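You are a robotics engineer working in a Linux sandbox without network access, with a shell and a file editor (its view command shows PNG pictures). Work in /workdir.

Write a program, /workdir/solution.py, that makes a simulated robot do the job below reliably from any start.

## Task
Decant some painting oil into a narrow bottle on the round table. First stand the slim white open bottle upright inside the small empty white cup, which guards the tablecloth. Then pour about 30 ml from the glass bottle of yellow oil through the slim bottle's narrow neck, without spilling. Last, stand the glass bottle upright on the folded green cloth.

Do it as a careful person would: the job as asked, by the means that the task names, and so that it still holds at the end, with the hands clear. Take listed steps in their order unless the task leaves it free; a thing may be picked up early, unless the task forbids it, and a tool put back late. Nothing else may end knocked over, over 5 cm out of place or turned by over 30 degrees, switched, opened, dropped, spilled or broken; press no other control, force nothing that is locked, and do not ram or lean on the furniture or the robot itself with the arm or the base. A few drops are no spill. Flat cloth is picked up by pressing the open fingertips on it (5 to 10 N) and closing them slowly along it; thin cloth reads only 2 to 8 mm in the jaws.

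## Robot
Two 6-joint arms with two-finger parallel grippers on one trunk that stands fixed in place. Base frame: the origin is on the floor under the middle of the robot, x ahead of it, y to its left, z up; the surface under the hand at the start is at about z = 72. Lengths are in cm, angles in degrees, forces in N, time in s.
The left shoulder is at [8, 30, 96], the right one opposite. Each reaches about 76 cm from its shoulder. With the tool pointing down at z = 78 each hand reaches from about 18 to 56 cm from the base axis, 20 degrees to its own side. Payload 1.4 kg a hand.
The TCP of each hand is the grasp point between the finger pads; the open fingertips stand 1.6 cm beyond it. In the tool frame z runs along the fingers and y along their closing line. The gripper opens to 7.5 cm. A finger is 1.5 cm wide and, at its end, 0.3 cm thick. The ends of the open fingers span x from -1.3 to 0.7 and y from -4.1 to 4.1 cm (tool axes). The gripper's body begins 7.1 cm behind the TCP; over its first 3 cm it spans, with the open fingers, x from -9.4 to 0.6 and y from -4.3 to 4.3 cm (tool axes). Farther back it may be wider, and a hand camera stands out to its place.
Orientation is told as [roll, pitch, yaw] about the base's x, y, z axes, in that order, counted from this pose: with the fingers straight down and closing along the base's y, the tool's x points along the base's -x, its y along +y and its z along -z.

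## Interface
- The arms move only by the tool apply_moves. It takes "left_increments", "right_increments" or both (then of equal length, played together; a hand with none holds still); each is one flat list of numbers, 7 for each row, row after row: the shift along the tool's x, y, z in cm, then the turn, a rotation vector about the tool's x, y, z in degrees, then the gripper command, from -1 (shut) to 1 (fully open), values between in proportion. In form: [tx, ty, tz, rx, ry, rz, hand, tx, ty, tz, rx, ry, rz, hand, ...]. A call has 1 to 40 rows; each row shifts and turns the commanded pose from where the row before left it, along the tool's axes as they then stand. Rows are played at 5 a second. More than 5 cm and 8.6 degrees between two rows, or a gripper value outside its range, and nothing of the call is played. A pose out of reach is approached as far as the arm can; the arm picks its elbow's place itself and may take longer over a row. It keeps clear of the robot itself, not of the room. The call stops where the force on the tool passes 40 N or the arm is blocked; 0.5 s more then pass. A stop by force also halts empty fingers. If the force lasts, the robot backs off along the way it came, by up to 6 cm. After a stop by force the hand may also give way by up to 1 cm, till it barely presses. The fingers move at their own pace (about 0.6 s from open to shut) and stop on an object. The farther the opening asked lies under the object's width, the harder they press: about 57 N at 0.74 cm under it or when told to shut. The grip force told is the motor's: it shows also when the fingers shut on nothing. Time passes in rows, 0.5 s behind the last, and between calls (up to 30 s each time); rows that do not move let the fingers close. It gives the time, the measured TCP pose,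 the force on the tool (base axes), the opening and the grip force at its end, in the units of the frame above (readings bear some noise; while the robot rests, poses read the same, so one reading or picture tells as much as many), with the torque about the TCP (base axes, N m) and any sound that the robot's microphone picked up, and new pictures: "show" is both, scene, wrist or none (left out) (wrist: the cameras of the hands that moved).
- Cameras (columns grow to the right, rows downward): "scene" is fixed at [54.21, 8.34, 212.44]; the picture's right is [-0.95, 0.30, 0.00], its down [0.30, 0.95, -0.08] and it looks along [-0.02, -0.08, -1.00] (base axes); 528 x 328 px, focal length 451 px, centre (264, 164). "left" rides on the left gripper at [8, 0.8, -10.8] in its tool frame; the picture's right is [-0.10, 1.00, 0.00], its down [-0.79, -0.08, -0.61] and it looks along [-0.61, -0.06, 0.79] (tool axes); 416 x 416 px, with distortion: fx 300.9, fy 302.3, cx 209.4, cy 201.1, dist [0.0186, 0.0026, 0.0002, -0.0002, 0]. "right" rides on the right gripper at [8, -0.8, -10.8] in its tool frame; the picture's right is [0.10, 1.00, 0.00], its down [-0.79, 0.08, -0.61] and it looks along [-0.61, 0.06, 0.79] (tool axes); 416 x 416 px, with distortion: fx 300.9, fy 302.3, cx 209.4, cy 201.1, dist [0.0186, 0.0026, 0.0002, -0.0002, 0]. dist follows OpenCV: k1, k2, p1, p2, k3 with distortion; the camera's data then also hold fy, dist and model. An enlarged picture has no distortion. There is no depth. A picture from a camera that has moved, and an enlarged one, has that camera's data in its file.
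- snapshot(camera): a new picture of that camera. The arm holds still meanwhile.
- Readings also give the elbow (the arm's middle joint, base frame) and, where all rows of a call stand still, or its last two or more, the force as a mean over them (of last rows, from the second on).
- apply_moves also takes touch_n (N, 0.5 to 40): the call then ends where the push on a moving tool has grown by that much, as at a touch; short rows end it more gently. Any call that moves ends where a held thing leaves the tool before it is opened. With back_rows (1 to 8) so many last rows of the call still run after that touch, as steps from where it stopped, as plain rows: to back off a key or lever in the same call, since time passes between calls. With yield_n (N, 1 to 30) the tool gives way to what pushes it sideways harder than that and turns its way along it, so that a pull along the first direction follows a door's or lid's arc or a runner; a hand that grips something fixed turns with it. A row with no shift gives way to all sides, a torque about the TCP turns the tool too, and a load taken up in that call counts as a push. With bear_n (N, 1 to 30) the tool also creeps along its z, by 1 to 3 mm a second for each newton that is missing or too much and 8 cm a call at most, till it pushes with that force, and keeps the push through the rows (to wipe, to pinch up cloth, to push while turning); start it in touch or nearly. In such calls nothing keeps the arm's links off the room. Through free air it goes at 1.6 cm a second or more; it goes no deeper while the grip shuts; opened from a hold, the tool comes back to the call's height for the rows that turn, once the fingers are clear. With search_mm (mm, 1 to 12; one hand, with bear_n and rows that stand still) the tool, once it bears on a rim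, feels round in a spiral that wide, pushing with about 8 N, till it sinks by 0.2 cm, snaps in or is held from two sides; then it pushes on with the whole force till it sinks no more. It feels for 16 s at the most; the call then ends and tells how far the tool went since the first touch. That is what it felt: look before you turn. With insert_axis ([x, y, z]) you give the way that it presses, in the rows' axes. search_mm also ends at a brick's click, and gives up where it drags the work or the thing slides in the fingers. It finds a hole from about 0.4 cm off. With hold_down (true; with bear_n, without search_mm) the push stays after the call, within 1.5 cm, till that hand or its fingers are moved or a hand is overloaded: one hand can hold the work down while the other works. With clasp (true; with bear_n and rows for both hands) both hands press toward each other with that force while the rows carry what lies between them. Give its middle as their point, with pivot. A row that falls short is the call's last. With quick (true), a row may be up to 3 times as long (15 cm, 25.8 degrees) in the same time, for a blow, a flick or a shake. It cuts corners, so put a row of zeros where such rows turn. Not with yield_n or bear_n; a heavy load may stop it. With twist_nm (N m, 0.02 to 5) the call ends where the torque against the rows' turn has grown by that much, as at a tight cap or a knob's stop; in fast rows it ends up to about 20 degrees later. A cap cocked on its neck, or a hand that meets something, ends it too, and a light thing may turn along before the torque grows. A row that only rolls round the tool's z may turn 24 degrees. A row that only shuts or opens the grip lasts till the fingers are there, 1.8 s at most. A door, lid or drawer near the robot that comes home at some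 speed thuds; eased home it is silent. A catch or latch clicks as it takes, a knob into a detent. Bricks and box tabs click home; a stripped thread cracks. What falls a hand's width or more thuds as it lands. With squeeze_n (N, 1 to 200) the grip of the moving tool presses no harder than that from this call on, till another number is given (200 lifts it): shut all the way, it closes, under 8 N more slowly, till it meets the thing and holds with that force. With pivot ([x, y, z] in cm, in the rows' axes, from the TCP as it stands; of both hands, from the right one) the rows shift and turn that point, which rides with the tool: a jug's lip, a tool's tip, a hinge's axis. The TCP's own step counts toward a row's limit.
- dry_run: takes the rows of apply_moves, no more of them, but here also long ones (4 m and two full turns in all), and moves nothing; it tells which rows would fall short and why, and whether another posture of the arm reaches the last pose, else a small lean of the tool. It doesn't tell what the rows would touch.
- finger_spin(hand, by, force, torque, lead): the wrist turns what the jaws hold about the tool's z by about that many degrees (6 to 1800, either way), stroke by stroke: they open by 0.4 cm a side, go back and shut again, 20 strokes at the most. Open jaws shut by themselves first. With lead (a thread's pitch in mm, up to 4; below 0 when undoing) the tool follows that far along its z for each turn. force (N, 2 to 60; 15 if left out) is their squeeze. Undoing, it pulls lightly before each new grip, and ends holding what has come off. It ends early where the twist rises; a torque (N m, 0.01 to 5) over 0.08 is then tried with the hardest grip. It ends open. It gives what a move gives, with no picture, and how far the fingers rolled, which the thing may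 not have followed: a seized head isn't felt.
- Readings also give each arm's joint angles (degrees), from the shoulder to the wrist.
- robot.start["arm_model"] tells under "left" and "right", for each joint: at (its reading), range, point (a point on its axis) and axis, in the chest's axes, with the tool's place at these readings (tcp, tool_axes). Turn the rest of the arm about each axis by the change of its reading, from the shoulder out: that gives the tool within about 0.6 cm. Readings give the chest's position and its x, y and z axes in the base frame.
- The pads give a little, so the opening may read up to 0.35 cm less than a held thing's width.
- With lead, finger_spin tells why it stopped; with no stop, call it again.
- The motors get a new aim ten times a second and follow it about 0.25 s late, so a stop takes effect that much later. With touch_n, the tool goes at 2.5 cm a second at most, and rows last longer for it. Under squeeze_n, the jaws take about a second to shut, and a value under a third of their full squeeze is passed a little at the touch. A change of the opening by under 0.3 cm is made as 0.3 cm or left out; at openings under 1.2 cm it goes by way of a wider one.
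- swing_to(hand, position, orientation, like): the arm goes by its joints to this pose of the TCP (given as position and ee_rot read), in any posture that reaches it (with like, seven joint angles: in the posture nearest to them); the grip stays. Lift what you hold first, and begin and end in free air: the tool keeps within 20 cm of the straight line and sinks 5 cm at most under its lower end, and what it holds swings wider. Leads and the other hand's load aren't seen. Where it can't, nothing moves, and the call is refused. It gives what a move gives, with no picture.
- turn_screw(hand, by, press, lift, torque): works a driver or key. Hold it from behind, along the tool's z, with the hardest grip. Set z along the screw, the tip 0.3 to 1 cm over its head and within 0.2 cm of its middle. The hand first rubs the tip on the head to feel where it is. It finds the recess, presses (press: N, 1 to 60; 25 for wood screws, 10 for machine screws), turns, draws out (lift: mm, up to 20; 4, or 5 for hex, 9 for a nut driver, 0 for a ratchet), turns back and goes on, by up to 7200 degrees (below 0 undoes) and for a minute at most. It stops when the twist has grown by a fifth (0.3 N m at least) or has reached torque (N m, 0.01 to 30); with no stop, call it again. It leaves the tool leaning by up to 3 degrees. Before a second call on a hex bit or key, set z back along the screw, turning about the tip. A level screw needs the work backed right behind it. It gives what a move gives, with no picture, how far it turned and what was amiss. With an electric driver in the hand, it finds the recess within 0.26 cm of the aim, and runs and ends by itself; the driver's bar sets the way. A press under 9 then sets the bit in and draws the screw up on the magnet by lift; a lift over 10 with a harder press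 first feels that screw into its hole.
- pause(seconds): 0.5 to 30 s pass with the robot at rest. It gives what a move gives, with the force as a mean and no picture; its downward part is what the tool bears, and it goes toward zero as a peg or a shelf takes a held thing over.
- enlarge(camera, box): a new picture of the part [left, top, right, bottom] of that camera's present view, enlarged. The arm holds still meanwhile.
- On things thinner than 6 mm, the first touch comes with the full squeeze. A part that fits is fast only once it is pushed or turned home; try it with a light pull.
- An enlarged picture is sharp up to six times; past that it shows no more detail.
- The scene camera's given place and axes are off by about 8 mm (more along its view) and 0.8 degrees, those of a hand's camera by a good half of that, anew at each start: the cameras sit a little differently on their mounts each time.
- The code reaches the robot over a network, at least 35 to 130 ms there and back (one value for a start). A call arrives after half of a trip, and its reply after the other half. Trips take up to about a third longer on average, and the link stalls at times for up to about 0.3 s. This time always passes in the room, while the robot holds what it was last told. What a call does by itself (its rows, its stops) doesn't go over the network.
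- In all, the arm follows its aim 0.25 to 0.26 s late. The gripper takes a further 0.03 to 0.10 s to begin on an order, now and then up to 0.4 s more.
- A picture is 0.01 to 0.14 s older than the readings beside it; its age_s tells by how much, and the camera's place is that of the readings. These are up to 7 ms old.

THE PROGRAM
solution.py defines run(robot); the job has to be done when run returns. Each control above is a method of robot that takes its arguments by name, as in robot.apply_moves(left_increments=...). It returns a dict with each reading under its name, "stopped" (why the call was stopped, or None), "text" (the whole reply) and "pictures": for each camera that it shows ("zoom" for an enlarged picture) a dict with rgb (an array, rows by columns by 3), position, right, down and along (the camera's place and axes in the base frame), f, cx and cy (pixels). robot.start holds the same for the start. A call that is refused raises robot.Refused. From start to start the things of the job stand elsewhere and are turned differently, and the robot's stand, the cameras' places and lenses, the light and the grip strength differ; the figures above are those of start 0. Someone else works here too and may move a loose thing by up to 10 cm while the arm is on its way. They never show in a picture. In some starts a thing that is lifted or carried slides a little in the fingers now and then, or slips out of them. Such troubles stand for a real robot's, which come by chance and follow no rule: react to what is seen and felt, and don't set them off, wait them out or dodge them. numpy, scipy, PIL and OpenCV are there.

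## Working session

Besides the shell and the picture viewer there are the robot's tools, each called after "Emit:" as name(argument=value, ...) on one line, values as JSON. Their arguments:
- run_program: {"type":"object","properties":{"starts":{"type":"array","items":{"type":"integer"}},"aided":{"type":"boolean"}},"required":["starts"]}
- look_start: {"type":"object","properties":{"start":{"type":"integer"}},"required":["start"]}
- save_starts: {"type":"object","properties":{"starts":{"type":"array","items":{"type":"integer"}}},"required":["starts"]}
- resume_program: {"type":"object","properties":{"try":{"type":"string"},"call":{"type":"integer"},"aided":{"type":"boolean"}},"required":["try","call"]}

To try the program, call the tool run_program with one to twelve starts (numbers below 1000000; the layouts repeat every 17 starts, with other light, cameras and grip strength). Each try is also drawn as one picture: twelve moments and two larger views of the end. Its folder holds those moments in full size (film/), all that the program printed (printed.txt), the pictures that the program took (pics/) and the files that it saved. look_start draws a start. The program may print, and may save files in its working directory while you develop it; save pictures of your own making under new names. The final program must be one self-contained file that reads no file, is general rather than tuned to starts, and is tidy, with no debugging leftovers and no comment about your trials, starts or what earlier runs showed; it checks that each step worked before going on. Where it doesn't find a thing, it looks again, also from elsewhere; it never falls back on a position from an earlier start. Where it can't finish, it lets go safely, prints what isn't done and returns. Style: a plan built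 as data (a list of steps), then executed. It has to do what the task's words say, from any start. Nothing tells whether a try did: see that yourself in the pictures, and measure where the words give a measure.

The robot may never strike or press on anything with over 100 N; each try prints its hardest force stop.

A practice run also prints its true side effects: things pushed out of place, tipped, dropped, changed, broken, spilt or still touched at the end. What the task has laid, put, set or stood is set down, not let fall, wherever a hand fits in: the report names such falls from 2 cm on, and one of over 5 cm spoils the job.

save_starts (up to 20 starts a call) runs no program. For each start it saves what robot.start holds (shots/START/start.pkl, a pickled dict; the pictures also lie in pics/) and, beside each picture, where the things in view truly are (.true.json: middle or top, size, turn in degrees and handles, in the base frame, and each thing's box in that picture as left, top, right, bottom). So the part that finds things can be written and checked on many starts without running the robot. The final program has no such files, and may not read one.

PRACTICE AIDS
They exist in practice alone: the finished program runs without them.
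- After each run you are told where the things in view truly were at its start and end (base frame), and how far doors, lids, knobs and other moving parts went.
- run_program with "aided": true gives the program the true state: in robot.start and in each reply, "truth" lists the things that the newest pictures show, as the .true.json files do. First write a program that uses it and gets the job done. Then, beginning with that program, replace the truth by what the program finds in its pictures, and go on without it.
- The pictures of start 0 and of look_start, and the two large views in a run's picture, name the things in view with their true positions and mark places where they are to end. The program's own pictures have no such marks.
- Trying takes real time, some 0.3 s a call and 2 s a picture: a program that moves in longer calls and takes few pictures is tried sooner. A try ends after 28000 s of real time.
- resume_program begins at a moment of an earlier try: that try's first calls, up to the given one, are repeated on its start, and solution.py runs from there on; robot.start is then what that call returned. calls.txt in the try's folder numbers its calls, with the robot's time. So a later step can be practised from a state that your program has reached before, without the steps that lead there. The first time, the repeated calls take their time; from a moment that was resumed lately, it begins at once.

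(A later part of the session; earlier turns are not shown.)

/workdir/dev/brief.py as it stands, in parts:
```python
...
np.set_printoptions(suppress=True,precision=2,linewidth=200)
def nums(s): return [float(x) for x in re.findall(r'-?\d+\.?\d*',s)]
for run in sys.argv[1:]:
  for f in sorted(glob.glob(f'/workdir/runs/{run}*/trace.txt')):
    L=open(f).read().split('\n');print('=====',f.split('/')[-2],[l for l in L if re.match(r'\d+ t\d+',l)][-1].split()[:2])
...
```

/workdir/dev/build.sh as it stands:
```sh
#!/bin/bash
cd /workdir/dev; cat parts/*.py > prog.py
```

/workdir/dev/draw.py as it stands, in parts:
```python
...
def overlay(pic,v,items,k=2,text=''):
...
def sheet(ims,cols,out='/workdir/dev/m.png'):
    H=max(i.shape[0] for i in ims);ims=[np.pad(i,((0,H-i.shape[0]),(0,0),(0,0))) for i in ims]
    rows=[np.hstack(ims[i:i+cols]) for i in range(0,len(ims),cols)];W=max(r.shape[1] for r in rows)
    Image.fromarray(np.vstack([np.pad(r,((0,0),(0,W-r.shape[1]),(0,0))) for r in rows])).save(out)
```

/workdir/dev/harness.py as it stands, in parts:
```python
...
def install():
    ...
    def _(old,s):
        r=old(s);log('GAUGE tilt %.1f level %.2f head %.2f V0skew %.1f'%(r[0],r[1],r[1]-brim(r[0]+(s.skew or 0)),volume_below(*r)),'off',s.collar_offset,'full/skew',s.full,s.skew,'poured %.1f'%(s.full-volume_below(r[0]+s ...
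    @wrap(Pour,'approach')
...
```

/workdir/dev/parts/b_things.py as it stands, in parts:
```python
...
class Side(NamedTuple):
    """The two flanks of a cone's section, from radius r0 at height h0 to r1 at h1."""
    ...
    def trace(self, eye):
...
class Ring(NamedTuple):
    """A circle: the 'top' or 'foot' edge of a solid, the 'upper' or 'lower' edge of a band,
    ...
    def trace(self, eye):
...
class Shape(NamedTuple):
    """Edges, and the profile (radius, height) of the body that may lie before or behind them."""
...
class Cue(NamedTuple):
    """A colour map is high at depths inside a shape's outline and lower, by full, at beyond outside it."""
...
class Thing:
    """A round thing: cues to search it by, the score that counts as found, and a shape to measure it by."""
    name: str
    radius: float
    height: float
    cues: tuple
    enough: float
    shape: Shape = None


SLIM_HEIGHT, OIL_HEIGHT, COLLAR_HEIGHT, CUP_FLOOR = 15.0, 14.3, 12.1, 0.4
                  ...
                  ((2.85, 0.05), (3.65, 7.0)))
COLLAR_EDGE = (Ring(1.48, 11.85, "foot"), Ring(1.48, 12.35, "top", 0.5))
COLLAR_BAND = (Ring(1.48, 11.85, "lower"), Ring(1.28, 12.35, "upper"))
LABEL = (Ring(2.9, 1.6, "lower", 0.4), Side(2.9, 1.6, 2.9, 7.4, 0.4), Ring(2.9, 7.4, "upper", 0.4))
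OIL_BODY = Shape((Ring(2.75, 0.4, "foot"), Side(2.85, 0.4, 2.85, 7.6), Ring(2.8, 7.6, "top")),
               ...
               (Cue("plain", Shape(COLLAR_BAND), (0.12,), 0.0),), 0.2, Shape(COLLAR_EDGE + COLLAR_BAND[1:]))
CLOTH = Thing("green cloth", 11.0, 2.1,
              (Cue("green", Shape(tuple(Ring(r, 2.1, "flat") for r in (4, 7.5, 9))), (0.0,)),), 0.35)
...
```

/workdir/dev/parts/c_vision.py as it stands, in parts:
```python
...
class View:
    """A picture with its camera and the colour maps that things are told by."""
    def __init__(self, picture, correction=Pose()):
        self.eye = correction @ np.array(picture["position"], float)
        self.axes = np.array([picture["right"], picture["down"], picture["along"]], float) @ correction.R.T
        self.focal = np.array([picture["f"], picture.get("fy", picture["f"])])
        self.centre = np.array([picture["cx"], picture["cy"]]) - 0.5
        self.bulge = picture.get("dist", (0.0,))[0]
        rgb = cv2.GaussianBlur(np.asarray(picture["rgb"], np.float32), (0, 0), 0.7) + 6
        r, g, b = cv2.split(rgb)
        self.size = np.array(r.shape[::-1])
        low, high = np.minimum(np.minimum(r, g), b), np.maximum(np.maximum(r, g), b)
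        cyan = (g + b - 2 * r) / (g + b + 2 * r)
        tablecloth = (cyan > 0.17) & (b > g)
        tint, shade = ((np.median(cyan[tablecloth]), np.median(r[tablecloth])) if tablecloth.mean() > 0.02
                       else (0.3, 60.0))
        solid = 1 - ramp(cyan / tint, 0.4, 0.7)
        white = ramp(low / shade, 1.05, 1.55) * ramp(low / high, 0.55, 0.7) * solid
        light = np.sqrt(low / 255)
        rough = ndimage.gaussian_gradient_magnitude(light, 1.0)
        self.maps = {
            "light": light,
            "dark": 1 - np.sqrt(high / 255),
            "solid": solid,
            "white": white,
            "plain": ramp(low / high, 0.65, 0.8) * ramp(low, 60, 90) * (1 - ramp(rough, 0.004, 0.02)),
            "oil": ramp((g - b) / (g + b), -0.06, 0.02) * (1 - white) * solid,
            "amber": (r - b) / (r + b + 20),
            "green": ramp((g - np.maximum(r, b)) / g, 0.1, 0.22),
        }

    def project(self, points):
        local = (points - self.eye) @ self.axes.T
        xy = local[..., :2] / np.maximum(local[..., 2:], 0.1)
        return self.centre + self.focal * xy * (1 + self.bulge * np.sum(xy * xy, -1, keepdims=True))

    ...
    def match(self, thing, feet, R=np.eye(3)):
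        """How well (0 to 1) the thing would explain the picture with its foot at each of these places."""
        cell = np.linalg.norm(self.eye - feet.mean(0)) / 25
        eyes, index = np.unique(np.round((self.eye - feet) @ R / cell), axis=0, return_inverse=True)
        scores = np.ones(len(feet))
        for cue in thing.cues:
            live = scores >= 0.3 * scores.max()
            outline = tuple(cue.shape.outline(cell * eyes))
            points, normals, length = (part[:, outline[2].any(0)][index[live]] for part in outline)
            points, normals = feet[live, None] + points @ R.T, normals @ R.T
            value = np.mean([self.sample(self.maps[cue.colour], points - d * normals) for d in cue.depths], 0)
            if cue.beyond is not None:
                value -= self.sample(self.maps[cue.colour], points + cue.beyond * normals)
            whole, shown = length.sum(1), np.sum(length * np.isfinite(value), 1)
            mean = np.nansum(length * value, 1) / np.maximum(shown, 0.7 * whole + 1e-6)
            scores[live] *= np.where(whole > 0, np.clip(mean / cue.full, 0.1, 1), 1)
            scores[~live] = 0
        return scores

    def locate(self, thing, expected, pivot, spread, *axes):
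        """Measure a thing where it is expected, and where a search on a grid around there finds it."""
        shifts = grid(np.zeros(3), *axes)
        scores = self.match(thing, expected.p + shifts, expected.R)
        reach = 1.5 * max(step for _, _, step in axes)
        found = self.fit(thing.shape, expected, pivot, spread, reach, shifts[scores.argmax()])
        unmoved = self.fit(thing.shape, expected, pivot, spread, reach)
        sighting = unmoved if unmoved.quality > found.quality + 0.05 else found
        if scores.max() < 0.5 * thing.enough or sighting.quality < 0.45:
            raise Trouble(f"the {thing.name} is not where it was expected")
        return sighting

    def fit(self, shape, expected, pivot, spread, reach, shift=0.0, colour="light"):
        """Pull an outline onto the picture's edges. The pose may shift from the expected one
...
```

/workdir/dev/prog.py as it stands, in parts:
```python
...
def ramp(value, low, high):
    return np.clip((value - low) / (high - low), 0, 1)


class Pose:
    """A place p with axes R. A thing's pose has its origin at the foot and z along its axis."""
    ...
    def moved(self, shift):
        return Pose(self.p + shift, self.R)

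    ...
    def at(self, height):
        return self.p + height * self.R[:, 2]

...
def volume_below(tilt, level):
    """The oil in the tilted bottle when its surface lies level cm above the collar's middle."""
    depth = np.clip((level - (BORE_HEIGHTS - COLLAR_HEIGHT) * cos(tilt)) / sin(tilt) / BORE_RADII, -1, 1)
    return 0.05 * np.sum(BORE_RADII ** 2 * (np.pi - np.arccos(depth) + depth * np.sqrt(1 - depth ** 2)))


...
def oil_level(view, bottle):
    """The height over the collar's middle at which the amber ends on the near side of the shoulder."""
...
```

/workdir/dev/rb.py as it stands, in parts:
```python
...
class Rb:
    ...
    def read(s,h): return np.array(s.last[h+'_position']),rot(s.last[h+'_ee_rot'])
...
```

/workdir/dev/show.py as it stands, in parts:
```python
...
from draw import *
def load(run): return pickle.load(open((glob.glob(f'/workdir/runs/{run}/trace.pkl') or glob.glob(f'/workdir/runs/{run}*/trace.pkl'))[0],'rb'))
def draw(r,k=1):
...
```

View /workdir/dev/m.png

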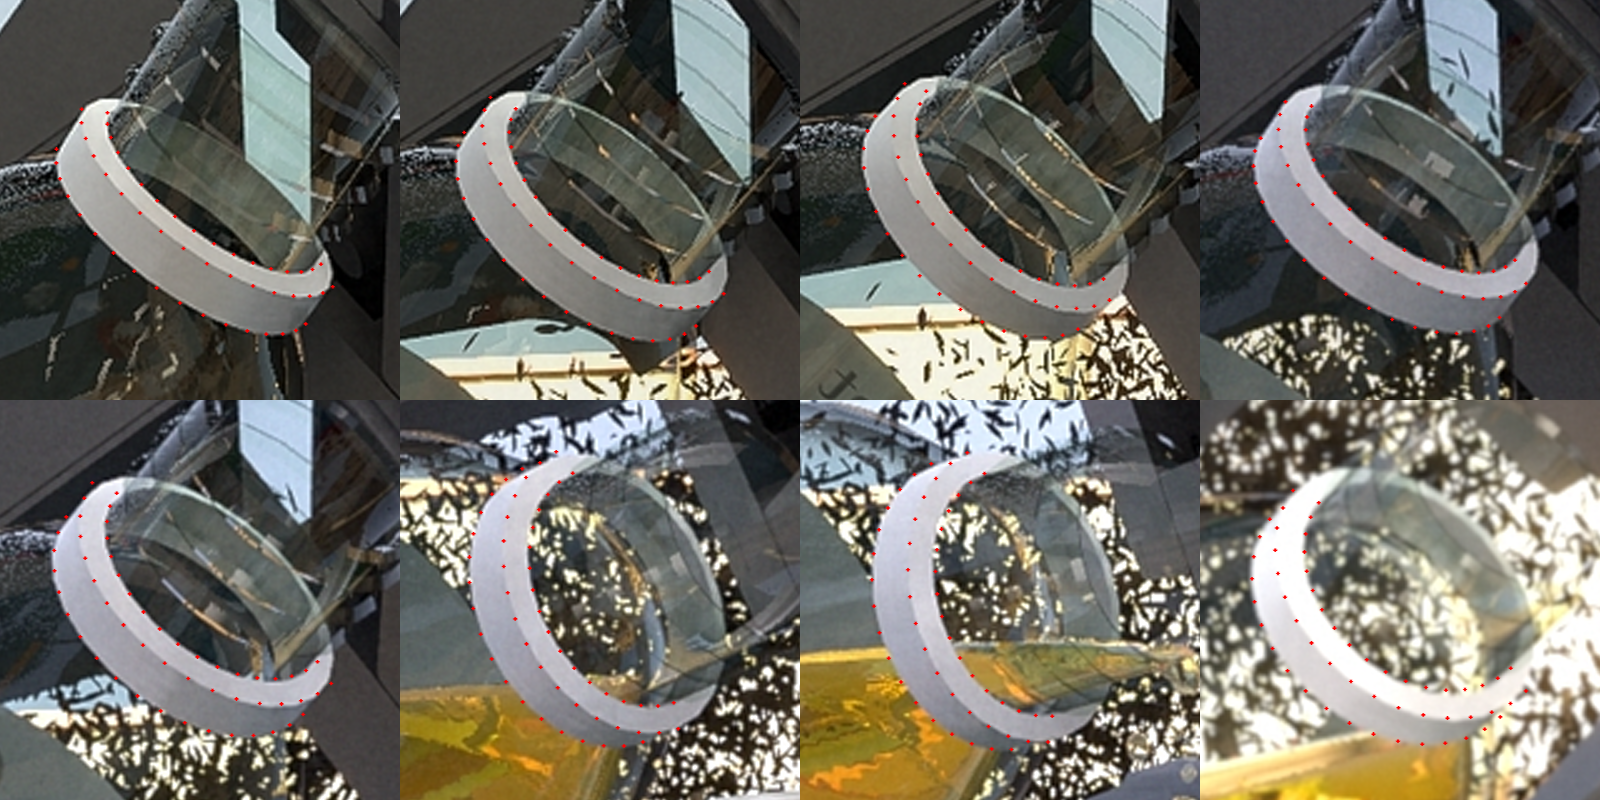

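```bash
cd /workdir/dev; python - <<'E'
p='parts/b_things.py';s=open(p).read()
s=s.replace('''    enough: float
    shape: Shape = None
''','''    enough: float
    shape: Shape = None
    colour: str = "light"
''')
s=s.replace('''COLLAR_EDGE = (Ring(1.48, 11.85, "foot"), Ring(1.48, 12.35, "top", 0.5))
COLLAR_BAND = (Ring(1.48, 11.85, "lower"), Ring(1.28, 12.35, "upper"))
''','''COLLAR_EDGE = (Ring(1.48, 11.82, "foot"), Ring(1.48, 12.35, "top", 0.5))
COLLAR_BAND = (Ring(1.48, 11.82, "lower"), Ring(1.24, 12.45, "upper"))
''')
s=s.replace('''CLOTH = Thing(''','''BAND = Thing("oil bottle's collar", 2.9, OIL_HEIGHT,
             (Cue("grey", Shape(COLLAR_BAND), (0.1, 0.25)), Cue("broad", Shape(COLLAR_BAND), (0.07,), 0.07, 0.1)),
             0.5, Shape(COLLAR_BAND + (Side(1.48, 11.82, 1.48, 12.35),)), "broad")
CLOTH = Thing(''')
open(p,'w').write(s)
p='parts/c_vision.py';s=open(p).read()
s=s.replace('''        self.maps = {
            "light": light,
''','''        broad = cv2.morphologyEx(light, cv2.MORPH_OPEN, cv2.getStructuringElement(cv2.MORPH_ELLIPSE, (9, 9)))
        self.maps = {
            "light": light,
            "broad": broad,
            "grey": ramp(low / high, 0.65, 0.8) * ramp(broad, 0.5, 0.62),
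''')
s=s.replace('''            mean = np.nansum(length * value, 1) / np.maximum(shown, 0.7 * whole + 1e-6)
            scores[live] *= np.where(whole > 0, np.clip(mean / cue.full, 0.1, 1), 1)
''','''            mean = np.nansum(length * np.clip(value / cue.full, -0.5, 1), 1) / np.maximum(shown, 0.7 * whole + 1e-6)
            scores[live] *= np.where(whole > 0, np.maximum(mean, 0.1), 1)
''')
s=s.replace("self.fit(thing.shape, expected, pivot, spread, reach, shifts[scores.argmax()])","self.fit(thing.shape, expected, pivot, spread, reach, shifts[scores.argmax()], thing.colour)")
s=s.replace("unmoved = self.fit(thing.shape, expected, pivot, spread, reach)","unmoved = self.fit(thing.shape, expected, pivot, spread, reach, 0.0, thing.colour)")
open(p,'w').write(s)
E
./build.sh; cat > t_gauge.py <<'E'
"""t_gauge.py RUN...: redo the gauge pictures in sequence."""
from replay import *
import re
ims=[];every=int(sys.argv[1])
for run in sys.argv[2:]:
    R=load(run.replace('/','_start'));f=glob.glob('/workdir/runs/'+run.replace('/','_start')+'*/trace.txt')[0]
    T={int(l.split()[0]):l for l in open(f) if 'GAUGE tilt' in l and l[0].isdigit()};last=np.zeros(3);out=[];k=0
    for r in R:
        if r['pic']['f']<500 or not r['marks']: continue
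        m=r['marks'][0];v=View(r['pic'],Pose(*r['corr']));E=Pose(*m['expected']);first=k==0
        load_=E.moved(-last) if not first else None
        half=1.8 if first else 0.7
        try: s=v.locate(BAND,E,E.at(12.1),(0.3,0.3,0.5,float(__import__('os').environ.get('LEAN',2))),(v.axes[0],half,0.06),(v.axes[1],half,0.06))
        except Trouble: out.append('FAIL');k+=1;continue
        B=s.seen;L=oil_level(v,B);sc=v.match(BAND,B.p[None],B.R)[0]
        if r['n'] in T:
            off=np.array([float(x) for x in re.findall(r'-?\d+\.?\d*',T[r['n']].split('off')[1].split(']')[0])])
            z=off[2]+(B.at(12.1)-Pose(*m['seen']).at(12.1))[2]
        else: z=np.nan
        out.append('%.0f:%.0f z%.2f q%.2f/%.2f'%(E.tilt,volume_below(E.tilt,L),z,s.quality,sc))
        if k%every==0:
            kk=2;im=overlay(r['pic'],v,[(BAND.shape,B,(255,0,0))],kk);u=(415-v.project(B.at(12.1)))*kk;a,b=np.clip(u-160,0,416*kk-320).astype(int);im=np.ascontiguousarray(im[b:b+320,a:a+320]);cv2.putText(im,'%s %d'%(run,r['n']),(3,16),0,.55,(255,255,0),2);ims.append(im)
        k+=1
    print(run,' | '.join(out))
sheet(ims,5)
E
python t_gauge.py 3 014 016/1 016/2
```

```text
014 52:166 z-2.12 q1.00/0.99 | 57:167 z-2.19 q0.99/0.94 | 62:167 z-2.27 q0.97/0.98 | 67:171 z-2.34 q0.97/0.99 | 72:170 z-2.40 q0.97/0.99 | 75:171 z-2.45 q1.00/0.99 | 77:169 z-2.34 q1.00/0.99 | 79:170 z-2.39 q1.00/0.98 | 81:167 z-2.39 q0.97/0.97 | 81:166 z-2.40 q1.00/0.99 | 81:165 z-2.33 q0.98/0.98 | 81:162 z-2.37 q1.00/0.98 | 81:161 z-2.37 q0.97/0.98 | 82:158 z-2.40 q0.97/0.98 | 81:157 z-2.39 q0.97/0.98 | 82:157 z-2.41 q1.00/0.98 | 82:156 z-2.37 q1.00/0.98 | 82:152 z-2.42 q0.97/0.99 | 82:153 z-2.41 q1.00/1.00 | 82:151 z-2.36 q0.96/0.97 | 82:150 z-2.38 q1.00/0.98 | 83:150 z-2.35 q1.00/0.97 | 82:148 z-2.35 q1.00/0.99 | 83:146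 z-2.32 q1.00/0.99 | 83:146 z-2.38 q0.95/0.99 | 83:144 z-2.38 q1.00/0.98 | 75:145 z-2.39 q0.97/0.99
016/1 52:188 z-2.57 q0.83/0.71 | 57:179 z-2.59 q0.97/1.00 | 62:112 z-2.69 q0.96/0.98 | 67:179 z-2.75 q0.94/0.95 | 72:182 z-2.70 q0.98/1.00 | 75:183 z-2.78 q0.97/0.97 | 77:183 z-2.74 q0.97/0.96 | 79:185 z-2.88 q1.00/1.00 | 79:182 z-2.78 q1.00/1.00
016/2 52:170 z0.47 q1.00/0.99 | 57:169 z0.48 q0.97/0.89 | 62:170 znan q0.71/0.53
```

View /workdir/dev/m.png

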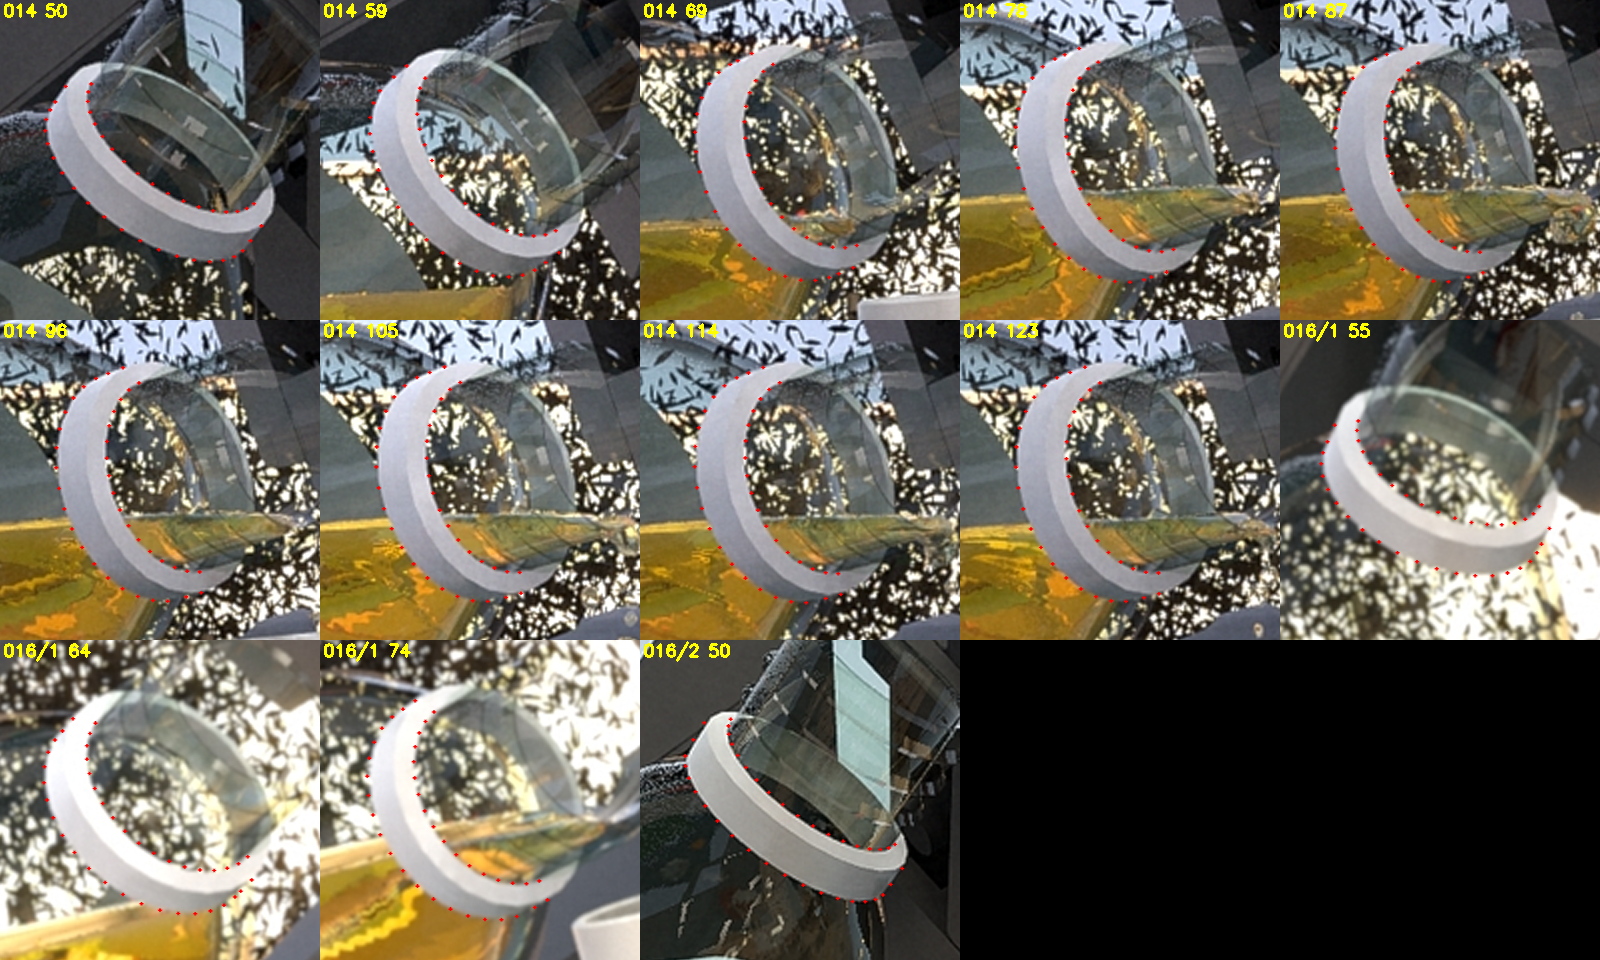

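```bash
cd /workdir/dev; ls; cat build.sh; wc -l parts/*.py; cat parts/a_geometry.py parts/b_things.py
```

```text
__pycache__
brief.py
build.sh
draw.py
e1.py
e2.py
e3.py
e4.py
e5.py
e6.py
e7.py
fr.py
grid.py
gz.py
harness.py
kin.py
m.png
m1.png
mont.py
multi.py
ov0.png
ov1.png
ov2.png
overview.py
parts
prog.py
prog_v1.py
rb.py
rect.py
replay.py
scan.py
show.py
sim.py
t_arm.py
t_band.py
t_col.py
t_crop.py
t_fing.py
t_gauge.py
t_harness.py
t_pour.py
t_scene.py
vol.py
#!/bin/bash
cd /workdir/dev; cat parts/*.py > prog.py
  108 parts/a_geometry.py
  156 parts/b_things.py
  149 parts/c_vision.py
  198 parts/d_arm.py
  155 parts/e_table.py
  180 parts/f_pour.py
  159 parts/g_job.py
 1105 total
"""Stand the slim bottle in the cup, pour 30 ml of oil into it, stand the oil bottle on the cloth.

Lengths are in cm, angles in degrees and volumes in ml; places are in the robot's base frame.
"""
import math
from dataclasses import dataclass
from itertools import product
from typing import Callable, NamedTuple

import cv2
import numpy as np
from scipy import ndimage
from scipy.spatial.distance import cdist

X, Y, UP = np.eye(3)
TABLE = 72.0
DOSE = 30.0


class Trouble(Exception):
    """Something did not go as it should have."""


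class OutOfReach(Trouble):
    """The arm has no posture for what is asked."""


# ---------------------------------------------------------------- geometry

def unit(v):
    return v / (np.linalg.norm(v, axis=-1, keepdims=True) + 1e-12)


def sin(angle):
    return math.sin(math.radians(angle))


def cos(angle):
    return math.cos(math.radians(angle))


def heading(angle):
    return np.array([cos(angle), sin(angle), 0.0])


def bearing(v):
    return math.degrees(math.atan2(v[1], v[0]))


def elevation(v):
    return math.degrees(math.atan2(v[2], math.hypot(v[0], v[1])))


def apart(a, b):
    """Level distance between places."""
    return np.hypot(a[..., 0] - b[0], a[..., 1] - b[1])


def turn(vector):
    return cv2.Rodrigues(np.radians(np.asarray(vector, float)))[0]


def turn_vector(matrix):
    return np.degrees(cv2.Rodrigues(matrix)[0].ravel())


def ramp(value, low, high):
    return np.clip((value - low) / (high - low), 0, 1)


class Pose:
    """A place p with axes R. A thing's pose has its origin at the foot and z along its axis."""

    def __init__(self, p=(0, 0, 0), R=np.eye(3)):
        self.p, self.R = np.asarray(p, float), R

    def __matmul__(self, other):
        if isinstance(other, Pose):
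            return Pose(self @ other.p, self.R @ other.R)
        return self.p + other @ self.R.T

    def inverse(self):
        return Pose(-self.p @ self.R, self.R.T)

    def moved(self, shift):
        return Pose(self.p + shift, self.R)

    def turned(self, vector, pivot):
        R = turn(vector)
        return Pose(pivot + R @ (self.p - pivot), R @ self.R)

    def at(self, height):
        return self.p + height * self.R[:, 2]

    @property
    def tilt(self):
        return math.degrees(math.acos(np.clip(self.R[2, 2], -1, 1)))

    def path_to(self, other, stride, swing):
        """Poses on the straight way to another one, at most stride cm and swing degrees apart."""
        shift, vector = other.p - self.p, turn_vector(self.R.T @ other.R)
        n = int(max(np.linalg.norm(shift) / stride, np.linalg.norm(vector) / swing)) + 1
        return [Pose(self.p + shift * k / n, self.R @ turn(vector * k / n)) for k in range(1, n + 1)]


def hand_axes(yaw, pitch, roll=0.0):
    """Tool axes with the fingers raised by pitch from straight down, toward the heading yaw."""
    return turn(yaw * UP) @ turn(-pitch * Y) @ turn(roll * X) @ np.diag([-1.0, 1.0, -1.0])


# ---------------------------------------------------------------- shapes

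class Side(NamedTuple):
    """The two flanks of a cone's section, from radius r0 at height h0 to r1 at h1."""
    r0: float
    h0: float
    r1: float
    h1: float
    weight: float = 1.0

    def trace(self, eye):
        n = max(2, round((self.h1 - self.h0) / 0.45))
        share = np.tile((np.arange(n) + 0.5) / n, 2)
        r, h = self.r0 + share * (self.r1 - self.r0), self.h0 + share * (self.h1 - self.h0)
        slope = (self.r1 - self.r0) / (self.h1 - self.h0)
        graze = (r + slope * (eye[:, 2:] - h)) / (np.hypot(eye[:, :1], eye[:, 1:2]) + 1e-6)
        angle = np.arctan2(eye[:, 1:2], eye[:, :1]) + np.repeat([1, -1], n) * np.arccos(np.clip(graze, -1, 1))
        radial = np.stack([np.cos(angle), np.sin(angle), 0 * angle], -1)
        points = r[:, None] * radial + h[:, None] * UP
        along = (UP + slope * radial) * (self.h1 - self.h0) / n
        return points, along, radial - slope * UP, self.weight * (np.abs(graze) < 1)


class Ring(NamedTuple):
    """A circle: the 'top' or 'foot' edge of a solid, the 'upper' or 'lower' edge of a band,
    the edge of a 'hole', or a 'flat' circle."""
    r: float
    h: float
    kind: str
    weight: float = 1.0

    def trace(self, eye):
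        n = 36
        angle = np.arange(n) * 2 * np.pi / n
        radial = np.stack([np.cos(angle), np.sin(angle), 0 * angle], -1)
        facing = eye @ radial.T > self.r
        rise = np.repeat((eye[:, 2:] - self.h) / (np.hypot(eye[:, :1], eye[:, 1:2]) + 1e-6), n, 1)
        seen, outward = {
            "top": (facing != (rise > 0), radial + UP),
            "foot": (facing == (rise > 0), radial - UP),
            "upper": (facing, UP),
            "lower": (facing, -UP),
            "hole": (rise > 0.3, -radial),
            "flat": (rise > 0, radial),
        }[self.kind]
        along = np.cross(UP, radial) * 2 * np.pi * self.r / n
        spread = np.zeros((len(eye), n, 1))
        return spread + self.r * radial + self.h * UP, spread + along, spread + outward, self.weight * seen


class Crease(NamedTuple):
    """A straight edge, with a direction that leads out of the body."""
    start: tuple
    end: tuple
    outward: tuple

    def trace(self, eye):
        n = 12
        along = np.subtract(self.end, self.start) / n
        spread = np.zeros((len(eye), n, 1))
        points = spread + self.start + (np.arange(n)[:, None] + 0.5) * along
        return points, spread + along, spread + self.outward, np.ones((len(eye), n))


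class Shape(NamedTuple):
    """Edges, and the profile (radius, height) of the body that may lie before or behind them."""
    edges: tuple
    profile: tuple = ()

    def outline(self, eye):
        """For eyes in the thing's own frame: points on the edges, their outward normals square
        to the line of sight, and the visible length of edge that each point stands for."""
        traces = []
        for edge in self.edges:
            points, along, outward, weight = edge.trace(eye)
            across = np.cross(unit(points - eye[:, None]), along)
            normals = unit(across) * np.sign(np.sum(across * outward, -1, keepdims=True))
            length = weight * np.linalg.norm(across, axis=-1)
            if self.profile and getattr(edge, "kind", "") != "hole":
                length = length * self._misses_body(eye[:, None], points + 0.1 * normals - eye[:, None])
            traces.append((points, normals, length))
        return (np.concatenate(part, 1) for part in zip(*traces))

    def _misses_body(self, eye, rays):
        radii, heights = zip(*self.profile)
        nearest = -np.sum(eye[..., :2] * rays[..., :2], -1) / (np.sum(rays[..., :2] ** 2, -1) + 1e-9)
        clear = True
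        for share in [nearest] + [(h - eye[..., 2]) / (rays[..., 2] + 1e-9) for h in heights]:
            x, y, h = np.moveaxis(eye + share[..., None] * rays, -1, 0)
            clear = clear & (np.hypot(x, y) > np.interp(h.round(4), heights, radii, left=-1, right=-1))
        return clear


class Cue(NamedTuple):
    """A colour map is high at depths inside a shape's outline and lower, by full, at beyond outside it."""
    colour: str
    shape: Shape
    depths: tuple
    beyond: float = None
    full: float = 1.0


# ---------------------------------------------------------------- the things

@dataclass(frozen=True, eq=False)
class Thing:
    """A round thing: cues to search it by, the score that counts as found, and a shape to measure it by."""
    name: str
    radius: float
    height: float
    cues: tuple
    enough: float
    shape: Shape = None
    colour: str = "light"


SLIM_HEIGHT, OIL_HEIGHT, COLLAR_HEIGHT, CUP_FLOOR = 15.0, 14.3, 12.1, 0.4
SLIM_PROFILE = ((1.42, 0.05), (1.47, 7.5), (1.47, 10.0), (1.47, 12.0), (1.06, 13.0), (1.06, SLIM_HEIGHT))
SLIM_HOLE = (Ring(0.93, SLIM_HEIGHT, "hole"),)
SLIM_UPPER = (Side(1.5, 7.5, 1.48, 12.0), Ring(1.47, 12.0, "top"), Side(1.47, 12.0, 1.06, 13.0),
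              Side(1.06, 13.0, 1.06, SLIM_HEIGHT), Ring(1.06, SLIM_HEIGHT, "top"))
SLIM_WHOLE = (Ring(1.42, 0.05, "foot"), Side(1.48, 0.2, 1.5, 7.5)) + SLIM_UPPER
CUP_SHAPE = Shape((Ring(2.85, 0.05, "foot"), Side(2.9, 0.2, 3.65, 7.0), Ring(3.65, 7.0, "top")),
                  ((2.85, 0.05), (3.65, 7.0)))
COLLAR_EDGE = (Ring(1.48, 11.82, "foot"), Ring(1.48, 12.35, "top", 0.5))
COLLAR_BAND = (Ring(1.48, 11.82, "lower"), Ring(1.24, 12.45, "upper"))
LABEL = (Ring(2.9, 1.6, "lower", 0.4), Side(2.9, 1.6, 2.9, 7.4, 0.4), Ring(2.9, 7.4, "upper", 0.4))
OIL_BODY = Shape((Ring(2.75, 0.4, "foot"), Side(2.85, 0.4, 2.85, 7.6), Ring(2.8, 7.6, "top")),
                 ((2.75, 0.4), (2.8, 7.6)))

SLIM = Thing("slim bottle", 1.5, SLIM_HEIGHT,
             (Cue("white", Shape(SLIM_WHOLE, SLIM_PROFILE), (0.5,), 0.6),
              Cue("light", Shape(SLIM_HOLE), (0.15,), 0.6, 0.06)),
             0.5, Shape(SLIM_WHOLE + SLIM_HOLE, SLIM_PROFILE))
NECK = Thing("slim bottle's neck", 1.5, SLIM_HEIGHT,
             (Cue("white", Shape(SLIM_UPPER, SLIM_PROFILE), (0.4,), 0.4),
              Cue("light", Shape(SLIM_HOLE), (0.08,), 0.3, 0.1)),
             0.2, Shape(SLIM_UPPER + SLIM_HOLE, SLIM_PROFILE))
CUP = Thing("cup", 3.7, 7.0, (Cue("white", CUP_SHAPE, (0.4, 0.8, 2.0), 0.6),), 0.5, CUP_SHAPE)
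OIL = Thing("oil bottle", 2.9, OIL_HEIGHT,
            (Cue("solid", OIL_BODY, (0.6,), 0.7),
             Cue("oil", Shape((Ring(2.0, 7.5, "top"), Ring(2.0, 7.5, "foot"))), (0.0,), None, 0.5),
             Cue("light", Shape(COLLAR_EDGE), (0.12,), 0.4, 0.2)),
            0.3, Shape(COLLAR_EDGE + COLLAR_BAND[1:] + LABEL))
COLLAR = Thing("oil bottle's collar", 2.9, OIL_HEIGHT,
               (Cue("plain", Shape(COLLAR_BAND), (0.12,), 0.0),), 0.2, Shape(COLLAR_EDGE + COLLAR_BAND[1:]))
BAND = Thing("oil bottle's collar", 2.9, OIL_HEIGHT,
             (Cue("grey", Shape(COLLAR_BAND), (0.1, 0.25)), Cue("broad", Shape(COLLAR_BAND), (0.07,), 0.07, 0.1)),
             0.5, Shape(COLLAR_BAND + (Side(1.48, 11.82, 1.48, 12.35),)), "broad")
CLOTH = Thing("green cloth", 11.0, 2.1,
              (Cue("green", Shape(tuple(Ring(r, 2.1, "flat") for r in (4, 7.5, 9))), (0.0,)),), 0.35)
FINGERS = Shape(tuple(edge for s in (1, -1) for edge in (
    Crease((0.7, 4.09 * s, 0.0), (0.7, 5.25 * s, -3.5), (0, s, 0)),
    Crease((-1.3, 3.75 * s, 0.6), (-4.7, 4.09 * s, -2.0), (0, -s, 0)))))
```

```bash
cd /workdir/dev; cat parts/c_vision.py
```

```text
# ---------------------------------------------------------------- pictures

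class Sighting(NamedTuple):
    """seen is the pose as the camera has it; place is the foot's position with the camera's lean
    taken out; quality is the share of the outline that lies on edges."""
    seen: Pose
    place: np.ndarray
    quality: float


class View:
    """A picture with its camera and the colour maps that things are told by."""

    def __init__(self, picture, correction=Pose()):
        self.eye = correction @ np.array(picture["position"], float)
        self.axes = np.array([picture["right"], picture["down"], picture["along"]], float) @ correction.R.T
        self.focal = np.array([picture["f"], picture.get("fy", picture["f"])])
        self.centre = np.array([picture["cx"], picture["cy"]]) - 0.5
        self.bulge = picture.get("dist", (0.0,))[0]
        rgb = cv2.GaussianBlur(np.asarray(picture["rgb"], np.float32), (0, 0), 0.7) + 6
        r, g, b = cv2.split(rgb)
        self.size = np.array(r.shape[::-1])
        low, high = np.minimum(np.minimum(r, g), b), np.maximum(np.maximum(r, g), b)
        cyan = (g + b - 2 * r) / (g + b + 2 * r)
        tablecloth = (cyan > 0.17) & (b > g)
        tint, shade = ((np.median(cyan[tablecloth]), np.median(r[tablecloth])) if tablecloth.mean() > 0.02
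                       else (0.3, 60.0))
        solid = 1 - ramp(cyan / tint, 0.4, 0.7)
        white = ramp(low / shade, 1.05, 1.55) * ramp(low / high, 0.55, 0.7) * solid
        light = np.sqrt(low / 255)
        rough = ndimage.gaussian_gradient_magnitude(light, 1.0)
        broad = cv2.morphologyEx(light, cv2.MORPH_OPEN, cv2.getStructuringElement(cv2.MORPH_ELLIPSE, (9, 9)))
        self.maps = {
            "light": light,
            "broad": broad,
            "grey": ramp(low / high, 0.65, 0.8) * ramp(broad, 0.5, 0.62),
            "dark": 1 - np.sqrt(high / 255),
            "solid": solid,
            "white": white,
            "plain": ramp(low / high, 0.65, 0.8) * ramp(low, 60, 90) * (1 - ramp(rough, 0.004, 0.02)),
            "oil": ramp((g - b) / (g + b), -0.06, 0.02) * (1 - white) * solid,
            "amber": (r - b) / (r + b + 20),
            "green": ramp((g - np.maximum(r, b)) / g, 0.1, 0.22),
        }

    def project(self, points):
        local = (points - self.eye) @ self.axes.T
        xy = local[..., :2] / np.maximum(local[..., 2:], 0.1)
        return self.centre + self.focal * xy * (1 + self.bulge * np.sum(xy * xy, -1, keepdims=True))

    def frame(self, point, half):
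        """The box of pixels that shows half cm around a place."""
        size = round(2 * half * self.focal[0] / np.linalg.norm(point - self.eye))
        corner = np.clip(np.round(self.project(point) - size / 2), 0, self.size - size)
        return [int(v) for v in (*corner, *(corner + size))]

    def sample(self, image, points):
        """The image's values at these places; nan outside the picture."""
        uv = self.project(points)
        return ndimage.map_coordinates(image, [uv[..., 1], uv[..., 0]], order=1, cval=np.nan)

    def match(self, thing, feet, R=np.eye(3)):
        """How well (0 to 1) the thing would explain the picture with its foot at each of these places."""
        cell = np.linalg.norm(self.eye - feet.mean(0)) / 25
        eyes, index = np.unique(np.round((self.eye - feet) @ R / cell), axis=0, return_inverse=True)
        scores = np.ones(len(feet))
        for cue in thing.cues:
            live = scores >= 0.3 * scores.max()
            outline = tuple(cue.shape.outline(cell * eyes))
            points, normals, length = (part[:, outline[2].any(0)][index[live]] for part in outline)
            points, normals = feet[live, None] + points @ R.T, normals @ R.T
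            value = np.mean([self.sample(self.maps[cue.colour], points - d * normals) for d in cue.depths], 0)
            if cue.beyond is not None:
                value -= self.sample(self.maps[cue.colour], points + cue.beyond * normals)
            whole, shown = length.sum(1), np.sum(length * np.isfinite(value), 1)
            mean = np.nansum(length * np.clip(value / cue.full, -0.5, 1), 1) / np.maximum(shown, 0.7 * whole + 1e-6)
            scores[live] *= np.where(whole > 0, np.maximum(mean, 0.1), 1)
            scores[~live] = 0
        return scores

    def locate(self, thing, expected, pivot, spread, *axes):
        """Measure a thing where it is expected, and where a search on a grid around there finds it."""
        shifts = grid(np.zeros(3), *axes)
        scores = self.match(thing, expected.p + shifts, expected.R)
        reach = 1.5 * max(step for _, _, step in axes)
        found = self.fit(thing.shape, expected, pivot, spread, reach, shifts[scores.argmax()], thing.colour)
        unmoved = self.fit(thing.shape, expected, pivot, spread, reach, 0.0, thing.colour)
        sighting = unmoved if unmoved.quality > found.quality + 0.05 else found
        if scores.max() < 0.5 * thing.enough or sighting.quality < 0.45:
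            raise Trouble(f"the {thing.name} is not where it was expected")
        return sighting

    def fit(self, shape, expected, pivot, spread, reach, shift=0.0, colour="light"):
        """Pull an outline onto the picture's edges. The pose may shift from the expected one
        and lean about pivot; spread holds the likely size of each (x, y, z, lean)."""
        axis = np.concatenate([np.zeros(3), expected.R[:, 2]])
        prior = np.diag(np.array([*spread, spread[3], spread[3]], float) ** -2) + 1e4 * np.outer(axis, axis)
        state = np.concatenate([np.zeros(3) + shift, np.zeros(3)])
        pixel = np.linalg.norm(expected.at(10) - self.eye) / self.focal[0]
        fine = max(0.06, 1.5 * pixel)
        for span in np.geomspace(max(reach, 2 * fine), 2 * fine, 6):
            pose = expected.moved(state[:3]).turned(state[3:], pivot)
            points, normals, length = (a[0] for a in shape.outline((pose.inverse() @ self.eye)[None]))
            points, normals = pose @ points, normals @ pose.R.T
            image = cv2.GaussianBlur(self.maps[colour], (0, 0), max(0.5, span / pixel / 10))
            gaps, strength = self._nearest_edges(image, points, normals, span)
            shown = np.sum(length * np.isfinite(gaps))
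            gaps = np.nan_to_num(gaps)
            slopes = np.hstack([normals, np.radians(np.cross(points - pivot, normals))])
            change = np.zeros(6)
            for _ in range(6):
                agree = 1 / (1 + ((gaps - slopes @ change) / (0.3 * span)) ** 2) ** 2
                weighted = slopes.T * length * strength * agree / (0.5 * fine) ** 2
                change = np.linalg.solve(weighted @ slopes + prior, weighted @ gaps - prior @ state)
            state += change
        close = np.abs(gaps - slopes @ change) < fine
        quality = np.sum(length * strength * close) / max(shown, 0.4 * length.sum(), 1e-6)
        return Sighting(expected.moved(state[:3]).turned(state[3:], pivot), expected.p + state[:3], quality)

    def _nearest_edges(self, image, points, normals, span):
        """Along each normal: how far off the image falls most steeply, and how clearly (0 to 1)."""
        steps = np.linspace(-1.25, 1.25, 31) * span
        values = self.sample(image, points[:, None] + steps[:, None] * normals[:, None])
        fall = np.nan_to_num(values[:, :-4] - values[:, 4:])
        fall = np.maximum(fall, -0.35 * fall)
        steps, rows = steps[2:-2], np.arange(len(points))
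        peak = (fall[:, 1:-1] >= fall[:, :-2]) & (fall[:, 1:-1] > fall[:, 2:])
        merit = peak * np.sqrt(fall[:, 1:-1]) * np.exp(-0.5 * (steps[1:-1] / (0.8 * span)) ** 2)
        k = merit.argmax(1) + 1
        before, top, after = fall[rows, k - 1], fall[rows, k], fall[rows, k + 1]
        nudge = np.clip(0.5 * (after - before) / (2 * top - before - after + 1e-9), -0.5, 0.5)
        gaps = np.where(np.isfinite(values).all(1), steps[k] + nudge * (steps[1] - steps[0]), np.nan)
        return gaps, ramp(top, 0.008, 0.04) * (merit.max(1) > 0) * np.isfinite(gaps)


def grid(centre, *axes):
    """Places around centre; each axis is (direction, half width, step)."""
    places = np.array(centre, float)[None]
    for direction, half, step in axes:
        n = round(half / step)
        places = (places[:, None] + np.arange(-n, n + 1)[:, None] * step * direction).reshape(-1, 3)
    return places


def box(half, half_up, step):
    """The axes of a grid that lies square to the table."""
    return (X, half, step), (Y, half, step), (UP, half_up, step)
```

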